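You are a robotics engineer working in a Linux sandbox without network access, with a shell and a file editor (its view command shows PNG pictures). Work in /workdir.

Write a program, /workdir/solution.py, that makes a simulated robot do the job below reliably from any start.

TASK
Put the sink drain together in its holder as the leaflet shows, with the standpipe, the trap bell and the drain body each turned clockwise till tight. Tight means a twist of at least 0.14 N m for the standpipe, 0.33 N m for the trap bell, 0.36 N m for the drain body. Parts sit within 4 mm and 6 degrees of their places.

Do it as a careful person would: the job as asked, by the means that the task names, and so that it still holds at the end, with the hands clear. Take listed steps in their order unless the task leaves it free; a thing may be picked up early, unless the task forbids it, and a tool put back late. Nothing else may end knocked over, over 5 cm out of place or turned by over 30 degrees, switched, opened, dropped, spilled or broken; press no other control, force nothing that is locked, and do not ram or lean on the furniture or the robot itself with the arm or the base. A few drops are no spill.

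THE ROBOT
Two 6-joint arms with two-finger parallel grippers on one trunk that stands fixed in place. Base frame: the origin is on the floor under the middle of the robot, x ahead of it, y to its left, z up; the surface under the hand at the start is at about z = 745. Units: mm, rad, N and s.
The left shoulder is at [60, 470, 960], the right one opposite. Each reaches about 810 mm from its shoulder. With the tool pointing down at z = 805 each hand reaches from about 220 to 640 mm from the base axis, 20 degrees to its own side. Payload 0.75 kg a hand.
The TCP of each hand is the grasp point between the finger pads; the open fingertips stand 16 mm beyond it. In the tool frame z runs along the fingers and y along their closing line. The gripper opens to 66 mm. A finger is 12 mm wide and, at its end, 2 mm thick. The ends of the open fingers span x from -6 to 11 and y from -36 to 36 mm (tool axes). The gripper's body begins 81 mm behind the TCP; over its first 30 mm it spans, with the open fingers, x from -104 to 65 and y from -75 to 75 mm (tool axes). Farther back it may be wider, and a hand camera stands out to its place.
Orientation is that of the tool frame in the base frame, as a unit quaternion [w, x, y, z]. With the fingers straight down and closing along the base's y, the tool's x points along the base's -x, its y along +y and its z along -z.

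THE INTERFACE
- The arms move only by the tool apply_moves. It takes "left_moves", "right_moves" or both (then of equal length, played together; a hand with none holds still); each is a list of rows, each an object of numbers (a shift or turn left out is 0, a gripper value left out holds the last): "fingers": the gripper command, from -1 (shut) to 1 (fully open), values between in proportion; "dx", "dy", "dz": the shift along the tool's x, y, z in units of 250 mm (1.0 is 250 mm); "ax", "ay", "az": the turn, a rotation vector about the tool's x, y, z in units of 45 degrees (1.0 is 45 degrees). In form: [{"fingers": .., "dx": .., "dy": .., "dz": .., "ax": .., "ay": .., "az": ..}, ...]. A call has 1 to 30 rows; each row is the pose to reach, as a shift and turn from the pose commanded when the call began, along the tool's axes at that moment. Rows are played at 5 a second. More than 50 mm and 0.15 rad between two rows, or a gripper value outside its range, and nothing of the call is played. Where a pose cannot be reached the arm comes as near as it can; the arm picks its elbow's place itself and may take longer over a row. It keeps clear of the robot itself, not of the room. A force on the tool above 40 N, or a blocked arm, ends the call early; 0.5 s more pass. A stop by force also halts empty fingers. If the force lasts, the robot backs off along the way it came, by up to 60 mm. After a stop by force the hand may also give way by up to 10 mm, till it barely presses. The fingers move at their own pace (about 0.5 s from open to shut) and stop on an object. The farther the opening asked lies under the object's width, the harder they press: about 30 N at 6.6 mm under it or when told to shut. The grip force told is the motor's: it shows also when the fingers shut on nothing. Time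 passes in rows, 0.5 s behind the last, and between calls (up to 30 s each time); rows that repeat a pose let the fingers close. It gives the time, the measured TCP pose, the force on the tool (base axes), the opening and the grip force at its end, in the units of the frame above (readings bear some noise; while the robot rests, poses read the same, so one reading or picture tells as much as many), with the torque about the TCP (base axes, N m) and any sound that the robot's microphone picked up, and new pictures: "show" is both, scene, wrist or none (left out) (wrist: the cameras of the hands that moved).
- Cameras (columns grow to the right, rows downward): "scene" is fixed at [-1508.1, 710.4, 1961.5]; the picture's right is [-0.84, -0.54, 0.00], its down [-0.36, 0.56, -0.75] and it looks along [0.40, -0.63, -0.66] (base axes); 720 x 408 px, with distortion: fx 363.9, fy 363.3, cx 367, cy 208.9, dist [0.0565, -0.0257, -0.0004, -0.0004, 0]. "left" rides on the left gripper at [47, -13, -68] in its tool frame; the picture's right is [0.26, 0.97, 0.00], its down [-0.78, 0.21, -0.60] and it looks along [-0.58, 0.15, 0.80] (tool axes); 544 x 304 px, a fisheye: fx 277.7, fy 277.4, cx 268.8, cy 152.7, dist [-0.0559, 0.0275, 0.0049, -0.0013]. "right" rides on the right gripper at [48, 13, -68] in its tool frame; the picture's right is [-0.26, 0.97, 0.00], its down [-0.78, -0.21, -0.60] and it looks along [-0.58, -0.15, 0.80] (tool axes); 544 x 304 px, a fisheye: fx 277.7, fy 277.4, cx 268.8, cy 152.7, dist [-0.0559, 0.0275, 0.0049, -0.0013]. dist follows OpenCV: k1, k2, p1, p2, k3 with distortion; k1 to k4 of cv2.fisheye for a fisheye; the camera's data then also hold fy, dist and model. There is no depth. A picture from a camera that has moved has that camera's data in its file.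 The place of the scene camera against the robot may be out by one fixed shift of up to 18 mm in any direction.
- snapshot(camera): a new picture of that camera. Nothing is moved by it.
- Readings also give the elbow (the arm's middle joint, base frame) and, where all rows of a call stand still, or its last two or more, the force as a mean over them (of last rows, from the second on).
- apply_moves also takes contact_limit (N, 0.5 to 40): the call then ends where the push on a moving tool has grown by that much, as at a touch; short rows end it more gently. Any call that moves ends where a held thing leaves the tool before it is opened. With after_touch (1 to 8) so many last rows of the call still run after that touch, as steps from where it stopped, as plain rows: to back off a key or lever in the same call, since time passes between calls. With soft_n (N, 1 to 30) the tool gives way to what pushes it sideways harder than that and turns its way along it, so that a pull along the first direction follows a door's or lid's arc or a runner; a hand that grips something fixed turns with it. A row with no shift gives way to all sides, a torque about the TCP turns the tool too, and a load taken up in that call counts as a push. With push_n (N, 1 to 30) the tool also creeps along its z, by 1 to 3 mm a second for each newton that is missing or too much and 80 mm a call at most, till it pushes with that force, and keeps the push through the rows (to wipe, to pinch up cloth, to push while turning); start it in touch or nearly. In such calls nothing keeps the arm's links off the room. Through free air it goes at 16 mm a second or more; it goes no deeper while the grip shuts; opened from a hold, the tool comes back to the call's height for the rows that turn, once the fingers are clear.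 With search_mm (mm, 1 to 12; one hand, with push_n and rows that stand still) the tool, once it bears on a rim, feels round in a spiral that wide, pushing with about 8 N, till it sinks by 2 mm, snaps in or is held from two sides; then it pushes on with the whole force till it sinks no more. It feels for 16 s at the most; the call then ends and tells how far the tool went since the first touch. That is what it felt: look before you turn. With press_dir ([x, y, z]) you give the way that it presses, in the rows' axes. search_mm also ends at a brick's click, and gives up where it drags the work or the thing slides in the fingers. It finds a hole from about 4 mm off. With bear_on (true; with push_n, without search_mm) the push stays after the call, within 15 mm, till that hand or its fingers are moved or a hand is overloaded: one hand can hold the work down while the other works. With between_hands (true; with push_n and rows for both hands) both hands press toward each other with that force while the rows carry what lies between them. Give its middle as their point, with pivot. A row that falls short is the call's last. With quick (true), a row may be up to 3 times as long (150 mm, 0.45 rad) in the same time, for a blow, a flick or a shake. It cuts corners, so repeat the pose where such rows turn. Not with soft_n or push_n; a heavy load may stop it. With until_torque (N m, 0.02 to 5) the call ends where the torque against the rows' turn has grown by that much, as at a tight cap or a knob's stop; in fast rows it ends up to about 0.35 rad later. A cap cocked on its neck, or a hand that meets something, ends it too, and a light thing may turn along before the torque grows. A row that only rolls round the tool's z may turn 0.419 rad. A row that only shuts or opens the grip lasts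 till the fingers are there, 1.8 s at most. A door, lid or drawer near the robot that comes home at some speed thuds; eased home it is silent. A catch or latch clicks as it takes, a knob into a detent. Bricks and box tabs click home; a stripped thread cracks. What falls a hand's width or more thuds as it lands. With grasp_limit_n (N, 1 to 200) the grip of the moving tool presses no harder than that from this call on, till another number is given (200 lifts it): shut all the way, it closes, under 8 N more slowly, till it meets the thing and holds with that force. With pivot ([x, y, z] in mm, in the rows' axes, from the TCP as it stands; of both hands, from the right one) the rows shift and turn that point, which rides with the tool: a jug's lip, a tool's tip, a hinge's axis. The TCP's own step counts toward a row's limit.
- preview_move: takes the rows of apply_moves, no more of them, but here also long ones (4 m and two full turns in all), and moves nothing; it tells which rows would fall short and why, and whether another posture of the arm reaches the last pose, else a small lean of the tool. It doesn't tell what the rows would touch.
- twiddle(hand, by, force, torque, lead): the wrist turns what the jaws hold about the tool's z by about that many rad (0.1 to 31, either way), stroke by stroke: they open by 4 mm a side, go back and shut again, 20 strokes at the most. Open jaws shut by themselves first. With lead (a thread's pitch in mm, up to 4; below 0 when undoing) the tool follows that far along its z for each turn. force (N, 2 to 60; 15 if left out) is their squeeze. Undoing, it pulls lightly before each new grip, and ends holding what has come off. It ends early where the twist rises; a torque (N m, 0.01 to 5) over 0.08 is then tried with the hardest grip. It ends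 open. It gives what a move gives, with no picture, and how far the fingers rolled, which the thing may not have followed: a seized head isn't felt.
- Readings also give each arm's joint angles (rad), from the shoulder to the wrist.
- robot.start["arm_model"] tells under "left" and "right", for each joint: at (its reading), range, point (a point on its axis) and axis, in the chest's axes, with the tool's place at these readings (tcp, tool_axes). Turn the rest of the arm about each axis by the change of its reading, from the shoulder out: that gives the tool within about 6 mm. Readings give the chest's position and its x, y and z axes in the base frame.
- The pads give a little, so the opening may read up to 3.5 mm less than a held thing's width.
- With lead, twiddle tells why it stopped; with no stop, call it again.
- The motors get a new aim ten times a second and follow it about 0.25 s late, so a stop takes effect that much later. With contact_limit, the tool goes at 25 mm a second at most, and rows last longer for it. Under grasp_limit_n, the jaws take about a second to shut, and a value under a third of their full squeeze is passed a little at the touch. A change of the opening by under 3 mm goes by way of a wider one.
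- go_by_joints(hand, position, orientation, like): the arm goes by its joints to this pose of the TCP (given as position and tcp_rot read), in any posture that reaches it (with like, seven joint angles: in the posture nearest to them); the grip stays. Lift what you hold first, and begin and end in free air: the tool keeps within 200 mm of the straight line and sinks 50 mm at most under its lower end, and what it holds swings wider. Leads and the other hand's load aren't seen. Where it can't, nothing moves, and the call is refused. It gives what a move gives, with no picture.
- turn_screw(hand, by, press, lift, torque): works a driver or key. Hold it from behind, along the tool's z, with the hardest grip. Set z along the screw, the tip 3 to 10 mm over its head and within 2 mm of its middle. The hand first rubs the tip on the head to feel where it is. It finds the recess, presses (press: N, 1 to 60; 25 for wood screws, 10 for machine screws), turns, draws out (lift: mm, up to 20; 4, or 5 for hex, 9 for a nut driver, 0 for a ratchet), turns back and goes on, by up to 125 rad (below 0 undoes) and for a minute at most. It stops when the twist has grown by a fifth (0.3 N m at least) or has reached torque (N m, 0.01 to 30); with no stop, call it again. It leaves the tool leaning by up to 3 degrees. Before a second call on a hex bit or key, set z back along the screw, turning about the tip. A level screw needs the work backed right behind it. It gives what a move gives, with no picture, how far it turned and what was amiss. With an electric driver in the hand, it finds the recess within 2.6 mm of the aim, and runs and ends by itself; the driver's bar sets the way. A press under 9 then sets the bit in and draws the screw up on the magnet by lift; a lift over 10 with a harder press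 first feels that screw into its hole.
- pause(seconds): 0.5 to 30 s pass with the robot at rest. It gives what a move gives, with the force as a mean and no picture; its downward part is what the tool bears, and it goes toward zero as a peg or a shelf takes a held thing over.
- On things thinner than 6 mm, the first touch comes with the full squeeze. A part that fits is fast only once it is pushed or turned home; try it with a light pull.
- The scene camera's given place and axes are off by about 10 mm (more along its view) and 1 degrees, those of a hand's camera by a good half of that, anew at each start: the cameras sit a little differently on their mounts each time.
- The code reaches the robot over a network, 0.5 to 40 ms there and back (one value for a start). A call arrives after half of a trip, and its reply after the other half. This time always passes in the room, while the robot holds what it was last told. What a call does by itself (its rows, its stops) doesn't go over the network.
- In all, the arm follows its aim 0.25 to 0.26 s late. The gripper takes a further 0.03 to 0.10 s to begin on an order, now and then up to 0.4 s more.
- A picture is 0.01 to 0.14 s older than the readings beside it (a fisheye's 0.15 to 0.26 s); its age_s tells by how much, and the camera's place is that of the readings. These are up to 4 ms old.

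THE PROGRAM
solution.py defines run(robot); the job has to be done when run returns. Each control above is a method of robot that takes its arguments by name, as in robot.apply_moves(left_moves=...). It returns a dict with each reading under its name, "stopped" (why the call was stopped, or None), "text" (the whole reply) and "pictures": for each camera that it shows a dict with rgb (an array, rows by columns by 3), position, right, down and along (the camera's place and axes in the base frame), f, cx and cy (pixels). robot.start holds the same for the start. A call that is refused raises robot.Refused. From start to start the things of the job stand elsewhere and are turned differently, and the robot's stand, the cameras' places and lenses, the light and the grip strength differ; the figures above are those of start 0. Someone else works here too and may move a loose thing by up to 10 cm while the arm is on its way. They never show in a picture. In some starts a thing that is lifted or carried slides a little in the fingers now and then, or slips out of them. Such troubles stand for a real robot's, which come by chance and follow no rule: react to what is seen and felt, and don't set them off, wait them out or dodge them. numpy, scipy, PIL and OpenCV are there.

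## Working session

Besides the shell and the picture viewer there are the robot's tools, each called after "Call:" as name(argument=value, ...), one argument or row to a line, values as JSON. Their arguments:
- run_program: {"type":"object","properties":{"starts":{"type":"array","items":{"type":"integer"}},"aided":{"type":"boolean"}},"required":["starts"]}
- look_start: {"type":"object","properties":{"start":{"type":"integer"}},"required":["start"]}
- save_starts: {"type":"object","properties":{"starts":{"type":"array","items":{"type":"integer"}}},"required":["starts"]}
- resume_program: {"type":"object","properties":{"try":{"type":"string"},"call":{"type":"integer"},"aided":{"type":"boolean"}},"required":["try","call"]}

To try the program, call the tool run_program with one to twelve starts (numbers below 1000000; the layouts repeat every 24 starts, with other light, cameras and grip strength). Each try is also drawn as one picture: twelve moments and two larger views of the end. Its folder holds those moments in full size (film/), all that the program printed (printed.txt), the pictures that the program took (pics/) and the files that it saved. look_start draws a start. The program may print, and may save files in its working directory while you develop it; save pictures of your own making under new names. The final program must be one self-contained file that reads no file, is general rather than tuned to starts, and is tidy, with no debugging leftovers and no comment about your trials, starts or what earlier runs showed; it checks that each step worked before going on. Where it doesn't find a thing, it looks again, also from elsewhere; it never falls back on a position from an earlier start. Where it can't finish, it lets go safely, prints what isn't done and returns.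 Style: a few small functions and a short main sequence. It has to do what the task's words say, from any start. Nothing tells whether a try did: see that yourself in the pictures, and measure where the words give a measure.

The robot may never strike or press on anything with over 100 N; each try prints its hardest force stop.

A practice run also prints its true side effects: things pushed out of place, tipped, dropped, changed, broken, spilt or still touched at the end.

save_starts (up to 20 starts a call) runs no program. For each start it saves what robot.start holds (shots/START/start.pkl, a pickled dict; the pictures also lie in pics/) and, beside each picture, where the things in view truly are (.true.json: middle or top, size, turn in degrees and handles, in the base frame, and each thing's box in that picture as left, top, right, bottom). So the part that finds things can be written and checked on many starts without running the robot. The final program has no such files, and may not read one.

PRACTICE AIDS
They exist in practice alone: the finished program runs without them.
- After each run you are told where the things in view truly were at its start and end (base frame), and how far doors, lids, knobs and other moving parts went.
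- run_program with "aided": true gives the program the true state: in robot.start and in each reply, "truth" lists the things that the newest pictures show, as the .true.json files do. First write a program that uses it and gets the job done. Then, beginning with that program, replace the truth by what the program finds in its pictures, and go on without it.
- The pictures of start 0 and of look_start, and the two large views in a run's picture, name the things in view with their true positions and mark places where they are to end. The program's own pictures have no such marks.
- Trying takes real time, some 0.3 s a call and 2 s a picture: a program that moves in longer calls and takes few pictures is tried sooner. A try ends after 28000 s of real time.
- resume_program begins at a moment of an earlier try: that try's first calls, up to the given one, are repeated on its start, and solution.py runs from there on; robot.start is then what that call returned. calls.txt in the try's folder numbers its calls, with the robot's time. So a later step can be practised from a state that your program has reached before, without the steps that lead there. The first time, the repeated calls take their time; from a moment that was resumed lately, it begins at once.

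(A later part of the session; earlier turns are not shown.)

```bash
cd /workdir && cat src/b_vision.py
```

```text
# ---------------------------------------------------------------- shapes

def block(xs, ys, zs):
    return np.array(list(product(xs, ys, zs)), float)


def arc(r, z, count=40, gap=0.0):
    """Points and tangents of a level circle that leaves a gap about its x axis."""
    a = gap + (2 * np.pi - 2 * gap) * (np.arange(count) + .5) / count
    return np.c_[r * np.cos(a), r * np.sin(a), z + 0 * a, -np.sin(a), np.cos(a), 0 * a]


def line(a, b, count=8):
    a, b = np.array(a, float), np.array(b, float)
    return np.c_[a + np.outer((np.arange(count) + .5) / count, b - a), np.tile((b - a) / norm(b - a), (count, 1))]


def flanks(r, low, high, eye, count=7):
    """The two outlines of an upright cylinder."""
    toward, half = np.arctan2(eye[1], eye[0]), np.arccos(min(1, r / norm(eye[:2])))
    return np.vstack([line([r * np.cos(a), r * np.sin(a), low], [r * np.cos(a), r * np.sin(a), high], count)
                      for a in (toward - half, toward + half)])


def disc(r, low, high, eye, count=40):
    """The outline of a thin disc; of a hole in it, with low and high swapped."""
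    edge = arc(r, high, count)
    edge[edge[:, :2] @ eye[:2] > r * r, 2] = low
    return edge


def holder_edges(eye):
    corners = np.array([(78, 68), (-78, 68), (-78, -68), (78, -68)])
    sides = list(zip(corners, np.roll(corners, 1, 0)))
    return ([line([*a, 10.7], [*b, 10.7], 16) for a, b in sides]
            + [line([*a, 0], [*b, 0], 12) for a, b in sides if (a + b) @ (2 * eye[:2] - a - b) > 6000]
            + [line([47, y, 33.5], [59, y, 33.5], 3) for y in (-14.6, 14.6)]
            + [arc(62, 33.5, 48, .3), arc(48, 33.5, 40, .4), arc(62, 10.7, 32, .4), arc(48, 11, 24, .5),
               flanks(62, 11, 33, eye, 3)])


def spout_edges(eye):
    eye = np.roll(eye, -1) - [0, 15, 0]
    end = arc(13.3, 82, 16)
    facing = [end, arc(10.5, 82, 12)] if eye[2] > 82 else [end[end[:, :2] @ eye[:2] > 177]]
    return [np.vstack([flanks(13.3, 54, 82, eye, 6), *facing])[:, [2, 0, 1, 5, 3, 4]] + [0, 0, 15, 0, 0, 0]]


POST_EDGES = [line(rot_z(a) @ [inner, y, low], rot_z(a) @ [outer, y, high], 2) for a in rad([45, 135, 225, 315])
              for y in (-4.1, 4.1) for inner, low, outer, high in ((24, 39.6, 30, 39.6), (30.6, 46, 34, 50.6))]


def cup_edges(eye):
    return [arc(45, 66), arc(42, 66), arc(54.2, 50), arc(10.9, 41, 12), arc(8.6, 41, 12), arc(45.8, 0, 30, .6),
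            flanks(45.8, 2, 46, eye), *spout_edges(eye), *POST_EDGES]


def pipe_edges(eye):
    return [arc(16.3, 44, 24), arc(12.2, 44, 20), arc(16.2, 0, 24), flanks(16.2, 0, 44, eye)]


def fin_edges(eye):
    return ([line([-19, y, 57.3], [19, y, 57.3]) for y in (-2.8, 2.8)]
            + [line([x, -3, 57.3], [x, 3, 57.3], 2) for x in (-19.3, 19.3)])


def bell_edges(eye):
    return [arc(28, 43, 36), arc(29.1, 0, 36), flanks(29.1, 0, 41, eye), *fin_edges(eye)]


def rest_edges(eye):
    return [line([-60, y, 0], [60, y, 0], 14) for y in (-33, -23, 23, 33)]


def gasket_edges(eye):
    return [disc(54.3, 0, 5, eye, 48), disc(46.9, 5, 0, eye, 48)]


def body_edges(eye):
    return [arc(59.9, 95, 48), arc(48.3, 95), arc(48.3, 82, 20), arc(54.8, 0), arc(54.8, 15.1, 30), flanks(46, 20, 76, eye, 10)]


def bar_edges(eye):
    return [line([-36, y, 36], [36, y, 36], 12) for y in (-1.5, 1.5)]


def basket_edges(eye):
    return [arc(46.1, 36, 44), arc(37.7, 36), *bar_edges(eye)]


def guard_edges(eye):
    return [disc(45.8, 1.1, 6.9, eye, 56), arc(9.5, 26.6, 20)]


CUP_MARKS = ([[rot_z(a) @ [r, 0, 48], rot_z(a) @ [r, y, 48]] for a in rad([45, 135, 225, 315]) for r in (31, 34) for y in (-8, 8)]
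             + [[(x, 0, 28), dark] for x in (66, 72, 78) for dark in ((x, 0, 0), (82, 0, 14))])
FIN_MARKS = [[light, (x, y, 51)] for x in (-18, -14, 14, 18) for y in (-3, 3) for light in ((x, 0, 58), (x, 3 * y, 43.3))]
BAR_MARKS = [[(x, 0, 36), (x, y, 36)] for x in range(-33, 34, 6) for y in (-4, 4)]


# ---------------------------------------------------------------- the things of the job

@dataclass
class Grip:
    """Where the fingers pinch a part."""
    radius: float  # from its axis
    height: float
    along: float  # the pinched spot's place on the fingers, beyond the TCP
    width: float  # what the opening then reads
    opening: float  # before and after
    lean: float = 45  # the most that the hand may lean, in degrees
    headings: tuple = range(0, 360, 10)  # of the hand against the part's x, in degrees
    ahead: float = 0  # of the part's axis, toward the heading


@dataclass(eq=False)
class Thing:
    name: str
    bulk: list  # rounded blocks that hold it, as (radius, top, half length, half width)
    tubes: list = ()  # its solid, as (inner radius, outer radius, bottom, top)
    edges: callable = None  # the edges that an eye in the thing's frame may see
    face: tuple = None  # a ring on top that stands out: colour weights, inner and outer radius, height
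    grip: Grip = None
    base: 'Thing' = None  # what it goes into
    levels: tuple = None  # its height over the table: clear of all, just over the fit, set in, turned tight
    key: callable = None  # the edges that tell how it is turned
    marks: list = ()  # pairs of a light and a dark spot that tell it too
    period: float = np.pi  # of that turn
    slack: float = np.pi  # by how much it may be turned otherwise than its goal
    pose: np.ndarray = None
    last: np.ndarray = None  # the spot of the table over which it was last handled

    @property
    def hull(self):
        return np.vstack([arc(outer, z, 24)[:, :3] for _, outer, *ends in self.tubes for z in ends])

    def hides(self, points, eye, margin=-.5):
        """Which points it hides from the eye, all in its own frame."""
        ray, hidden = eye - points, np.zeros(len(points), bool)
        nearest = -(points[:, :2] * ray[:, :2]).sum(1) / (ray[:, :2] ** 2).sum(1)
        for inner, outer, low, high in self.tubes:
            ends = np.sort(np.clip(([[low + .3], [high - .3]] - points[:, 2]) / ray[:, 2], 0, 1), 0)
            r = [norm(points[:, :2] + t[:, None] * ray[:, :2], axis=1) for t in (*ends, np.clip(nearest, *ends))]
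            hidden |= (ends[1] > ends[0]) & (r[2] < outer + margin) & (np.maximum(r[0], r[1]) > inner - margin)
        return hidden


PALE, DARK, RED, BLUE = (.33, .33, .33), (-.33, -.33, -.33), (1, -1, 0), (-1, 0, 1)
BETWEEN_RAILS = [h for h in range(0, 360, 10) if h % 180 not in (40, 50, 60, 70, 110, 120, 130, 140)]

HOLDER = Thing('holder', [(62, 34, 0, 0), (0, 11, 78, 68)], [(48, 62, 10, 33.5)], holder_edges)
REST = Thing('gasket rest', [(0, 12, 62, 33)])
CUP = Thing('trap cup', [(54, 66, 0, 0), (82, 28, 0, 0)], [(42, 45.5, 0, 66), (42, 54.2, 46, 50), (0, 43, 0, 30)], cup_edges,
            (PALE, 42, 45, 66), Grip(43.5, 61, 9, 2.6, 22), HOLDER, (48, 39, 12, 12), spout_edges, CUP_MARKS, 2 * np.pi, 0)
PIPE = Thing('standpipe', [(17, 44, 0, 0)], [(0, 16.2, 0, 44)], pipe_edges,
             (PALE, 12.2, 16.3, 44), Grip(0, 35, 5, 31, 50, 40), CUP, (88, 58, 48, 42))
BELL = Thing('trap bell', [(29, 58, 0, 0)], [(0, 29, 0, 41), (0, 12, 41, 56)], bell_edges,
             (BLUE, 0, 28.4, 43), Grip(0, 36, 8, 57, 66), CUP, (96, 66, 54, 52), fin_edges, FIN_MARKS, slack=rad(20))
GASKET = Thing('gasket', [(55, 5, 0, 0)], [(47, 54.3, 0, 5)], gasket_edges,
               (RED, 47, 54.3, 5), Grip(50.6, 4, 12, 6.4, 20, 50, BETWEEN_RAILS), CUP, (120, 81, 62, 62), rest_edges)
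BODY = Thing('drain body', [(60, 95, 0, 0)], [(48.3, 60, 92, 95), (48.3, 52, 80, 92), (44, 46, 0, 80), (0, 54.8, 0, 15)],
             body_edges, (PALE, 48.4, 60, 95), Grip(54, 93, 8, 12, 30), CUP, (120, 84, 69, 67))
BASKET = Thing('strainer basket', [(46, 36, 0, 0)], [(0, 38, 0, 34)], basket_edges,
               (PALE, 37.7, 46.1, 36), Grip(0, 31, 9, 1.9, 20, 45, (0, 180), 10), BODY, (172, 134, 114, 114), bar_edges,
               BAR_MARKS, slack=0)
GUARD = Thing('splash guard', [(10, 27, 0, 0), (46, 8, 0, 0)], [(0, 9.3, 7, 26.6), (0, 45, 0, 7)], guard_edges,
              (DARK, 0, 45.8, 6.9), Grip(0, 20, 9, 18.4, 40), BODY, (174, 168, 150, 150))
FIN = Grip(0, 54, 9, 4.8, 30)
PARTS = [CUP, PIPE, BELL, GASKET, BODY, BASKET, GUARD]


def known(*but):
    """The things whose places are known, but for some."""
    return [thing for thing in (HOLDER, REST, *PARTS) if thing.pose is not None and thing not in but]


def clearance(points, things):
    """The least distance from the points to the things."""
    least = 200.0
    for thing in things:
        p = apply(inv(thing.pose), points.reshape(-1, 3))
        for radius, top, *half in thing.bulk:
            aside = norm(np.maximum(abs(p[:, :2]) - half, 0), axis=1) - radius
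            least = min(least, np.maximum(aside, abs(p[:, 2] - top / 2) - top / 2).min())
    return least


# ---------------------------------------------------------------- seeing

FINGER = np.array([(x, y, z) for z, back, front, thick in ((16.5, -3, 9, 2.5), (-42, -12, 25, 22), (-56, -15, 33, 30))
                   for x in (back, front) for y in (0, thick)])


def camera_pose(picture):
    axes = np.array([picture['right'], picture['down'], picture['along']]).T
    return pose(Rotation.from_matrix(axes).as_matrix(), picture['position'])


def sample(image, pixels):
    values = np.zeros(0)
    if len(pixels):
        values = cv2.remap(image, pixels.astype(np.float32).reshape(len(pixels), -1, 2), None, cv2.INTER_LINEAR)
    return values.reshape(pixels.shape[:-1] + image.shape[2:])


class View:
    """A hand camera's picture, with the posture that it was taken in."""

    def __init__(self, arm, picture):
        self.arm, self.q, self.lens = arm, arm.q, picture
        self.image = picture['rgb'].astype(np.float32)
        self.slopes = [cv2.Sobel(cv2.GaussianBlur(self.image, (0, 0), 1.5), -1, *order) / 8 for order in ((1, 0), (0, 1))]
        self.camera = arm.tool @ arm.camera @ arm.model.mount
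        self.free = np.zeros(self.image.shape[:2], np.uint8)
        self.free[3:-3, 22:-22] = 1
        self.cover(arm.tool, arm.width)

    def cover(self, tool, width):
        """Marks where the fingers of a hand block the picture."""
        for side in (1, -1):
            corners = apply(tool, (FINGER + [0, width / 2, 0]) * [1, side, 1])
            points = np.linspace(corners[:, None], corners[None], 6).reshape(-1, 3)
            hull = cv2.convexHull(self.project(points).astype(np.int32))
            cv2.fillConvexPoly(self.free, hull, 0)
            cv2.polylines(self.free, [hull], True, 0, 8 if self.arm.model is not self.arm.nominal else 36)

    def project(self, points):
        p, lens = apply(inv(self.camera), points), self.lens
        r = np.hypot(p[..., 0], p[..., 1]) + 1e-9
        angle = np.arctan2(r, p[..., 2])
        scale = angle * np.polyval([*lens['dist'][::-1], 1], angle ** 2) / r
        return p[..., :2] * scale[..., None] * [lens['f'], lens['fy']] + [lens['cx'], lens['cy']]

    def sees(self, pixels):
        return sample(self.free, pixels) > 0

    def shows(self, thing, T, points):
        """Which points of a thing at a pose are in sight."""
        hidden = thing.hides(points, (inv(T) @ self.camera)[:3, 3])
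        for other in known(thing):
            back = inv(other.pose)
            hidden |= other.hides(apply(back @ T, points), (back @ self.camera)[:3, 3], 1.5)
        return ~hidden & self.sees(self.project(apply(T, points)))

    def contrast(self, thing, T):
        """How clearly the light one of each pair of marks in sight is the lighter (-1 to 1)."""
        points = np.reshape(thing.marks, (-1, 3))
        pairs = points.reshape(-1, 2, 3)[self.shows(thing, T, points).reshape(-1, 2).all(1)]
        light, dark = np.log(sample(self.image, self.project(apply(T, pairs))).mean(-1) + 8).T
        return np.tanh((light - dark) / .2)

    def outline(self, thing, T, shape=None):
        """The thing's edge points that are in sight: in its frame, in the picture, and their normals there."""
        edges = np.vstack((shape or thing.edges)((inv(T) @ self.camera)[:3, 3]))
        edges = edges[self.shows(thing, T, edges[:, :3])]
        pixels = self.project(apply(T, edges[:, :3]))
        along = self.project(apply(T, edges[:, :3] + .1 * edges[:, 3:])) - pixels
        return edges[:, :3], pixels, along[:, ::-1] * [1, -1] / (norm(along, axis=1)[:, None] + 1e-9)

    def snap(self, pixels, normals, span):
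        """The best edge within a span along each normal: its offset and how clear it is (0 to 1)."""
        s = np.arange(-span - 1, span + 1.1, .5)
        across = normals[:, None, None, ::-1] * [1, -1] * np.array([-1.5, 0, 1.5])[:, None]
        colours = sample(self.image, pixels[:, None, None] + s[:, None, None] * normals[:, None, None] + across).mean(2)
        g = norm(colours[:, 2:] - colours[:, :-2], axis=2)
        peaks = (g[:, 1:-1] >= g[:, 2:]) & (g[:, 1:-1] > g[:, :-2])
        best = (peaks * np.sqrt(g[:, 1:-1]) * np.exp(-(s[2:-2] / span) ** 2)).argmax(1)
        a, b, c = (g[np.arange(len(g)), best + k] for k in range(3))
        offset = s[best + 2] + np.clip(.25 * (a - c) / np.minimum(a - 2 * b + c, -1e-6), -.5, .5)
        return offset, np.clip((b - 1.5) / 6, 0, 1) * peaks.any(1)

    def agreement(self, pixels, normals):
        """How well the picture's edges run along the given ones at each pixel (-1 to 1)."""
        gx, gy = (sample(slope, pixels) for slope in self.slopes)
        nx, ny = normals[..., :1], normals[..., 1:]
        on, off = norm(gx * nx + gy * ny, axis=-1), norm(gy * nx - gx * ny, axis=-1)
        return (on - 1.5 * off) / (on + 1.5 * off + 3.5) * self.sees(pixels)


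@dataclass
class Fit:
    pose: np.ndarray
    information: np.ndarray  # of a small shift and turn in the thing's frame
    quality: float  # the share of its visible outline that lies on edges
    count: int

    @property
    def good(self):
        return self.count > 20 and self.quality > .55


def fit(thing, T, views, spread, spans=(6, 4, 3, 2, 2)):
    """Pulls a thing's outline onto the pictures' edges, starting at a pose that is off by about the spread."""
    start, prior, small = T, np.diag(1 / np.square(spread)), np.array([.1, .1, .1, .001, .001, .001])
    for span in spans:
        rows = [np.zeros((0, 8))]
        for view in views:
            points, pixels, normals = view.outline(thing, T)
            J = [((view.project(apply(T @ from_vec(v), points)) - pixels) * normals).sum(1) for v in np.diag(small)]
            rows.append(np.c_[np.transpose(J) / small, *view.snap(pixels, normals, span)])
        rows = np.vstack(rows)
        J, offset, clear, step = rows[:, :6], rows[:, 6], rows[:, 7], np.zeros(6)
        for scale in (.7, .5, .35):
            weight = clear / (1 + ((offset - J @ step) / (scale * span)) ** 2) ** 2
            information = J.T * weight @ J
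            step = np.linalg.solve(information + prior, J.T * weight @ offset - prior @ to_vec(inv(start) @ T))
        T = T @ from_vec(step)
    return Fit(T, information, (clear * (abs(offset - J @ step) < .9)).sum() / max(len(J), 1), len(J))


def best_turn(part, T, views, turns):
    """The pose turned about its axis so that the part's spout, fin or bar agrees best with the pictures."""
    def score(turn):
        edges = np.concatenate([view.agreement(*view.outline(part, T @ spin(turn), part.key)[1:]) for view in views])
        marks = np.concatenate([view.contrast(part, T @ spin(turn)) for view in views])
        return edges.sum() / (len(edges) + 12) + marks.sum() / (len(marks) + 8)
    return T @ spin(max(turns, key=score)) if part.key else T


def face_spots(part, views, level, count=3):
    """The places over the table, best first, where the pictures show a ring like the part's face."""
    tint, inner, outer, height = part.face
    grid = HOLDER.pose[:3, 3] + np.moveaxis(np.mgrid[-300:330:2, -520:480:2, 0:1][..., 0], 0, -1) + [0, 0, level]
    k = np.mgrid[-66:67:2, -66:67:2]
    r = np.hypot(*k) + 1e-6
    ring = sum(sign * np.exp(-((r - R) / 1.5) ** 2) / R for sign, R in ((1, inner), (-1, outer)) if R)
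    ring, total, seen = ring / abs(ring).sum(), 0, .6
    for view in views:
        pixels = view.project(grid + [0, 0, height])
        free = cv2.erode(view.sees(pixels).astype(np.float32), np.ones((3, 3)))
        slope = np.array(np.gradient(cv2.GaussianBlur(sample(np.log(view.image + 12) @ tint, pixels), (0, 0), .6)))
        slope *= free / (norm(slope, axis=0) + .06)
        total += sum(cv2.filter2D(slope[i], -1, ring * k[i] / r) for i in (0, 1))
        seen += cv2.filter2D(free, -1, abs(ring))
    score, spots = (total / seen).ravel(), grid.reshape(-1, 3)
    for other in known(part, REST):
        score[norm(spots[:, :2] - other.pose[:2, 3], axis=1) < other.bulk[0][0]] = 0
    for _ in range(count):
        best = score.argmax()
        yield score[best], spots[best]
        score[norm(spots - spots[best], axis=1) < 25] = 0


def standing(part, views):
    """Fits of a part where it may stand upright."""
    levels = (0, REST.bulk[0][1]) if part is GASKET else (0,)
    spots = [spot for level in levels for spot in face_spots(part, views, level)]
    for score, spot in sorted(spots, key=lambda item: -item[0]):
        if score > .2:
            T = best_turn(part, shift(*spot), views, np.arange(0, part.period, rad(4)))
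            yield fit(part, T, views, [4, 4, .02, .0001, .0001, .001])


def fallen(part, views):
    """Fits of a part where it may lie or lean, square by square round the place where it was lost."""
    squares = part.last + block(range(-180, 181, 60), range(-180, 181, 60), [0])
    moves, centred = block(range(-30, 31, 4), range(-30, 31, 4), [0]), shift(z=-part.bulk[0][1] / 2)
    for square in sorted(squares, key=lambda square: norm(square - part.last)):
        view = max(views, key=lambda v: v.sees(v.project(square + 2 * moves)).mean() - norm(v.camera[:3, 3] - square) / 1500)
        props = [thing.pose[2, 3] + thing.bulk[0][1] - TABLE for thing in known(part)
                 if norm(thing.pose[:2, 3] - square[:2]) < thing.bulk[-1][0] + part.bulk[0][0] + 60]
        tilts, tries = [(0, 1), (88, 24)] + [(15, 6), (30, 12), (60, 16)] * bool(props), []
        for R in (rot_z(2 * np.pi * k / count) @ rot_y(rad(tilt)) for tilt, count in tilts for k in range(count)):
            for height in np.arange(0, max(props, default=1), 25):
                middle = square + [0, 0, height - apply(pose(R) @ centred, part.hull)[:, 2].min()]
                T = pose(R, middle) @ centred
                _, pixels, normals = view.outline(part, T)
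                if len(pixels) > 20:
                    steps = view.project(middle + moves) - view.project(middle)
                    scores = view.agreement(pixels + steps[:, None], normals).sum(1) / (len(pixels) + 30)
                    tries.append((scores.max(), shift(*moves[scores.argmax()]) @ T))
        for _, T in sorted(tries, key=lambda item: -item[0])[:4]:
            for some in [view], views:
                T = fit(part, T, some, [10, 10, 15, .2, .2, .001], (8, 6, 4, 3)).pose
            found = fit(part, best_turn(part, T, views, np.arange(0, part.period, rad(6))), views, [4, 4, 4, .1, .1, .001], (4, 3, 2, 2))
            hull = apply(found.pose, part.hull)
            if (abs(hull[:, 2].min() - TABLE) < 5 and not rad(5) < tilt_of(found.pose) < rad(76)) or clearance(hull, known(part)) < 4:
                yield found


def likeness(part, found, views):
    """How much a fit looks like the part, by its outline and its colour."""
    tint, inner, outer, height = part.face
    on = apply(found.pose, arc((inner + outer) / 2, height - 1, 16)[:, :3] if inner else arc(2, part.bulk[0][1] - 4, 4)[:, :3])
    around, stands_out = on.mean(0) + arc(outer + 40, 0, 16)[:, :3], [0]
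    for view in views:
        if view.sees(view.project(on)).mean() > .7:
            a, b = (np.median(np.log(sample(view.image, view.project(points)) + 12) @ tint) for points in (on, around))
            stands_out.append(np.tanh((a - b) / .25))
    return found.quality * found.count / (found.count + 40) + .2 * np.mean(stands_out)


def search(part, views):
    """The pose of a loose part, or None if the pictures don't show it."""
    best, most = None, .55
    fits = chain(standing(part, views), fallen(part, views) if part.last is not None else ())
    for found in filter(lambda found: found.good, fits):
        score = likeness(part, found, views)
        log('  search', part.name, score, found.quality, found.count, found.pose[:3, 3], np.degrees(tilt_of(found.pose)))
        if score > most:
            best, most = best_turn(part, found.pose, views, rad(np.arange(-20, 21))), score
        if most > .8:
            break
    return best
```

```bash
cd /workdir && cat src/c_calib.py src/d_plan.py
```

```text
# ---------------------------------------------------------------- calibration

def viewpoint(arm, target, distance, swing=0.0, lean=0.0, roll=0.0, floor=TABLE + 120):
    """A tool pose that shows the target just ahead of the fingertips, as near to the asked one as the arm allows."""
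    for share, farther in product((1, .6, .3, 0), range(0, 200, 10)):
        for extra in rad([*range(0, 55, 5), *range(-5, -35, -5)]):
            R = leaning(bearing(arm, target) + share * swing, lean + extra) @ rot_z(roll)
            T = pose(R, target - R @ ([48, 0, -68] + (distance + farther) * np.array([-.47, 0, .88])))
            if arm.model.inverse(T, 595) is not None:
                if apply(T, hand_points(66))[:, 2].min() > floor:
                    return T
                break
    raise Failure(f'the {arm.side} hand cannot look at {target.round()}')


def parking(arm):
    return pose(leaning(0, 0), [320, arm.model.shoulder[1] * .9, 1030])


def spot_holder(view, guess, reach):
    """Searches round a guess for the wooden holder and fits its pose as this view sees it."""
    grid = np.mgrid[-reach:reach + 1:4, -reach:reach + 1:4, 0:1].reshape(3, -1).T
    ring = view.project(apply(guess, arc(55, 33.5, 16, .5)[:, :3]) + grid[:, None])
    r, g, b = np.moveaxis(sample(view.image, ring), -1, 0)
    wooden = ((r > 1.35 * b + 10) & (g > 1.15 * b) & (r > .98 * g)).mean(1)
    grid, fits = grid[wooden > max(.4, wooden.max() - .3)], []
    for height in (-15, 0, 15) if len(grid) else ():
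        points, _, normals = view.outline(HOLDER, shift(*grid.mean(0)) @ guess)
        toward = view.camera[:3, 3] - guess[:3, 3] - grid
        moves = grid + toward * height / toward[:, 2:]
        score = view.agreement(view.project(apply(guess, points) + moves[:, None]), normals).sum(1)
        T = shift(*moves[score.argmax()]) @ guess
        fits.append(fit(HOLDER, T, [view], [30, 30, 30, .1, .1, .1], spans=(10, 8, 6, 5, 4, 3, 3, 2, 2)))
    return max((f for f in fits if f.count > 90 and f.quality > .65), key=lambda f: f.quality, default=None)


class Calibration:
    """Finds the holder's place and both arms' errors from views of the holder."""
    SLACK = np.diag(np.square([.4, .4, .4, .002, .002, .002]))

    def __init__(self, arms):
        self.arms, self.sightings, self.state = arms, [], np.zeros(39)

    def unpack(self, state):
        errors = state[3:].reshape(2, 18) * Linkage.SPREAD
        models = {arm: Linkage(arm.side, e) for arm, e in zip(self.arms, errors)}
        return models, shift(490 + 100 * state[0], 100 * state[1], TABLE) @ spin(.2 * state[2] - np.pi / 2)

    def misses(self, state):
        models, holder = self.unpack(state)
        misses = [state]
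        for view, seen, weight in self.sightings:
            camera = models[view.arm].forward(view.q) @ view.arm.camera @ models[view.arm].mount
            misses.append(weight @ to_vec(inv(camera @ seen) @ holder))
        return np.concatenate(misses)

    def count(self, arm):
        return sum(view.arm is arm for view, *_ in self.sightings)

    def look(self, arm, distance, angles, aside=(0, 0)):
        """Looks for the holder from one viewpoint, and takes in what is seen."""
        guess = shift(*aside) @ self.unpack(self.state)[1]
        arm.swing(viewpoint(arm, guess[:3, 3] + [0, 0, 20], distance, *rad(angles)))
        view = arm.look()
        found = spot_holder(view, guess, 160 if HOLDER.pose is None else 70 if self.count(arm) < 2 else 20)
        log('holder', arm.side, found and (found.quality, found.count, deg(to_vec(inv(guess) @ found.pose))))
        if found:
            weight = np.linalg.cholesky(inv(2 * inv(found.information) + self.SLACK)).T
            self.sightings.append((view, inv(view.camera) @ found.pose, weight))
            self.state = least_squares(self.misses, self.state, loss='soft_l1', f_scale=2, max_nfev=12).x
            models, HOLDER.pose = self.unpack(self.state)
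            for seer in filter(self.count, self.arms):
                seer.model = models[seer]
        return found


VIEWPOINTS = [(250, 0, 30, 0), (200, -60, 10, 0), (200, -35, 22, 60), (190, 0, 0, 110), (190, 0, 25, 80),
              (200, 60, 10, 0), (200, 35, 22, -60), (190, 0, 0, -110), (190, 0, 25, -80)]


def calibrate(arms):
    """Each hand looks at the holder from many sides, keeping above all parts."""
    calibration = Calibration(arms)
    for arm in arms:
        arm.swing(parking(arm), width=66)
    for arm in arms:
        for aside in (0, 0), (-50, -80), (30, 80), (50, -80), (-50, 80):
            if calibration.look(arm, 300, (0, 5, 0), aside):
                break
        for distance, *angles in VIEWPOINTS:
            calibration.look(arm, distance, angles)
        arm.swing(parking(arm))
        if calibration.count(arm) < 5:
            raise Failure(f'the {arm.side} hand does not find the holder')
    log('calib', HOLDER.pose[:3, 3], np.degrees(yaw_of(HOLDER.pose)), np.std(calibration.misses(calibration.state)[39:]))


# ---------------------------------------------------------------- planning

GRIPPER = np.vstack([block((-28, 0, 32), np.linspace(-75, 75, 9), (-76, -108)),
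                     block((45, 65), (-30, -10, 10, 30), (-58, -76, -95)),
                     block((-104, -75, -50), (-22, 0, 22), (-92, -130)),
                     block((-30, 30), (-30, 30), (-140, -180, -220))])


def hand_points(width):
    finger = np.vstack([*np.linspace(FINGER[:4], FINGER[4:8], 5), FINGER[8:]]) + [0, width / 2, 0]
    return np.vstack([GRIPPER, finger, finger * [1, -1, 1]])


def bearing(arm, point):
    return np.arctan2(*(point - arm.model.shoulder)[1::-1])


def beside(T, part):
    """The things round a place, without the part and what stands on that very spot."""
    return [thing for thing in known(part) if norm(thing.pose[:2, 3] - T[:2, 3]) > 20]


def grasp(grip, heading, lean, side):
    """The tool's pose in a part's frame; side tells whether the rim is pinched on the left (1) or right (-1)."""
    R = leaning(heading, lean)
    return pose(R, rot_z(heading) @ [grip.ahead, side * grip.radius, grip.height] - R @ [3, 0, grip.along])


def room(arm, T, above, points, around):
    """How comfortable a tool pose and its approach are, by what is left of reach and clearance; or minus infinity."""
    if arm.model.inverse(above, 600) is None or arm.model.inverse(T, 600) is None:
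        return -np.inf
    points = np.array([apply(T, points), apply(above, points)])
    gap = min(clearance(points, around), points[:, :len(GRIPPER), 2].min() - TABLE, points[..., 0].min() - TRUNK)
    spare = 600 - norm(above[:3, 3] - arm.model.hand * above[:3, 2] - arm.model.shoulder)
    askance = abs(wrap(yaw_of(T) + np.pi - bearing(arm, T[:3, 3])))
    return -np.inf if gap < 3 else min(gap, 25) + .6 * min(spare, 20) - 4 * askance - 40 * (askance > 1.6)


def ratings(arm, part, T, grasps, rise, grip):
    """The comfort of each grasp on the part at a pose."""
    points, around = hand_points(grip.opening), beside(T, part)
    return np.array([room(arm, T @ G, T @ shift(z=rise) @ G, points, around) for G in grasps])


@dataclass
class Plan:
    """A way to take a part somewhere: the arm, the tool's pose in the part's frame, and where the part will end."""
    score: float
    arm: Arm
    grasp: np.ndarray
    goal: np.ndarray


def plan(arms, part, start, goal, rise):
    """The best way to take a part from one pose to another with a single grip, or None."""
    grip, plans = part.grip, []
    takes, puts = rad(grip.headings), rad(np.arange(0, 360, 10))
    turns = puts - takes[:, None]
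    allowed = abs(wrap(turns * 2 * np.pi / part.period)) * part.period / (2 * np.pi) <= part.slack + .01
    leans = np.arange(15, grip.lean + 1, 5) if tilt_of(start) < .3 else np.arange(-55, 56, 10)
    for arm, lean, side in product(arms, rad(leans), (1, -1) if grip.radius else (0,)):
        grasps = [grasp(grip, heading, lean, side) for heading in takes]
        scores = np.where(allowed, ratings(arm, part, start, grasps, 40, grip)[:, None] - 30 * abs(lean - .45), -np.inf)
        if np.isfinite(scores).any():
            scores += ratings(arm, part, goal, [grasp(grip, heading, lean, side) for heading in puts], rise, grip)
            i, k = np.unravel_index(scores.argmax(), scores.shape)
            plans.append(Plan(scores[i, k], arm, grasps[i], goal @ spin(turns[i, k])))
    return max((p for p in plans if np.isfinite(p.score)), key=lambda p: p.score, default=None)


def free_spots(part, near):
    """The places on the table round the holder that have room for the part, the nearest to a point first."""
    spots = [HOLDER.pose[:3, 3] + [x, y, 0] for x in range(-150, 61, 15) for y in range(-260, 261, 20)]
    spots = [spot for spot in spots if clearance(spot + [0, 0, 1], known(part)) > part.bulk[-1][0] + 16]
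    return sorted(spots, key=lambda spot: norm(spot - near))


def relay(arms, part, goal, rise):
    """A plan to a free spot on the table, from which the part can be taken on to its goal."""
    options = []
    for spot, turn in product(free_spots(part, (HOLDER.pose + part.pose)[:3, 3] / 2 - [80, 0, 0]),
                              rad([0, 60, -60, 120, -120, 180]) if part.slack < 1 else (0,)):
        between = pose(rot_z(yaw_of(goal) + turn), spot)
        first = plan(arms, part, part.pose, between, 40)
        second = first and plan(arms, part, first.goal, goal, rise)
        if second:
            options.append((min(first.score, second.score), first))
        if len(options) > 4:
            break
    if not options:
        raise Failure(f'no hand can take the {part.name} to its place')
    return max(options, key=lambda option: option[0])[1]


def sweep(arms, part, most):
    """The arm, first grasp and angle of the best clockwise stroke on a part."""
    grip, options = part.grip, []
    for arm, lean, side in product(arms, rad(np.arange(0, grip.lean + 1, 5)), (1, -1) if grip.radius else (0,)):
        headings = bearing(arm, part.pose[:3, 3]) - yaw_of(part.pose) + rad(np.arange(85, -86, -5))
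        grasps = [grasp(grip, heading, lean, side) for heading in headings]
        scores = ratings(arm, part, part.pose, grasps, 28, grip)
        for count in range(9, most // 5 + 2):
            worst = np.lib.stride_tricks.sliding_window_view(scores, count).min(1)
            angle = rad(5 * (count - 1))
            options.append((worst.max() + 30 * angle - 40 * lean, arm, grasps[worst.argmax()], angle))
    best = max(options, key=lambda option: option[0])
    if not np.isfinite(best[0]):
        raise Failure(f'no hand can turn the {part.name}')
    return best[1:]


# ---------------------------------------------------------------- moving about

def raised(arm, T, z):
    """The pose lifted to a height, and drawn toward the shoulder if that is needed to reach it."""
    T = shift(z=max(0, z - T[2, 3])) @ T
    wrist = T[:3, 3] - arm.model.hand * T[:3, 2] - arm.model.shoulder
    over = max(0, norm(wrist[:2]) - np.sqrt(601 ** 2 - wrist[2] ** 2))
    return shift(*(-over * wrist[:2] / norm(wrist[:2]))) @ T


def crossing(arm, T, width):
    """The two ends of the lowest way across to a pose that clears everything; an empty hand stays over all parts."""
    points, floor, options = hand_points(max(arm.width, width or 0)), TABLE + BODY.bulk[0][1], []
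    if arm.load:
        hull = np.vstack([arc(radius, z, 16) for radius, top, *_ in arm.load.bulk for z in (-8, top)])
        points, floor = np.vstack([points, apply(arm.held, hull[:, :3])]), TABLE
    for z in np.arange(min(arm.aim[2, 3], T[2, 3], 930), 1080, 15):
        ends = raised(arm, arm.aim, z), raised(arm, T, z)
        a, b = (arm.model.inverse(end, 604.5) for end in ends)
        if a is not None and b is not None:
            swept = np.array([apply(arm.model.forward(q), points) for q in np.linspace(a, b, 25)])
            options.append((min(clearance(swept, known()), swept[..., 2].min() - floor, 20), -z, ends))
            if options[-1][0] == 20:
                break
    if not options:
        raise Failure(f'the {arm.side} arm finds no way to {T[:3, 3].round()}')
    return max(options, key=lambda option: option[:2])[2]


def travel(arm, T, width=None):
    """Goes up, across and down to a pose."""
    for _ in range(2):
        start, end = crossing(arm, T, width)
        if norm(start - arm.aim) > 1:
            arm.line(start, 15)
        if arm.drifted:
            arm.reset()
        if arm.swing(end, width=width) and (norm(end - T) < 1 or arm.line(T, 15)):
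            return
    raise Failure(f'the {arm.side} arm was stopped on its way to {T[:3, 3].round()}')


def park(*arms):
    for arm in arms:
        if norm(arm.tool[:3, 3] - parking(arm)[:3, 3]) > 30:
            travel(arm, parking(arm), 66)


def watch(arm, busy, target):
    """Brings the free hand to where it sees the target past the busy hand."""
    other, options = apply(busy.tool, hand_points(busy.width)), []
    for distance, swing in product(range(230, 360, 40), (0, -25, 25, -50, 50)):
        T = viewpoint(arm, target, distance, rad(swing), rad(30), floor=max(TABLE + 120, target[2] + 30))
        eye = (T @ arm.camera)[:3, 3]
        apart = cdist(apply(T, hand_points(66)), other).min()
        sight = cdist(np.linspace(target, eye, 20), other[:len(GRIPPER)]).min()
        options.append((5 * min(apart, 75) + 3 * min(sight, 55) - .3 * norm(eye - target) - .1 * abs(swing), T))
    travel(arm, max(options, key=lambda option: option[0])[1], 66)
```

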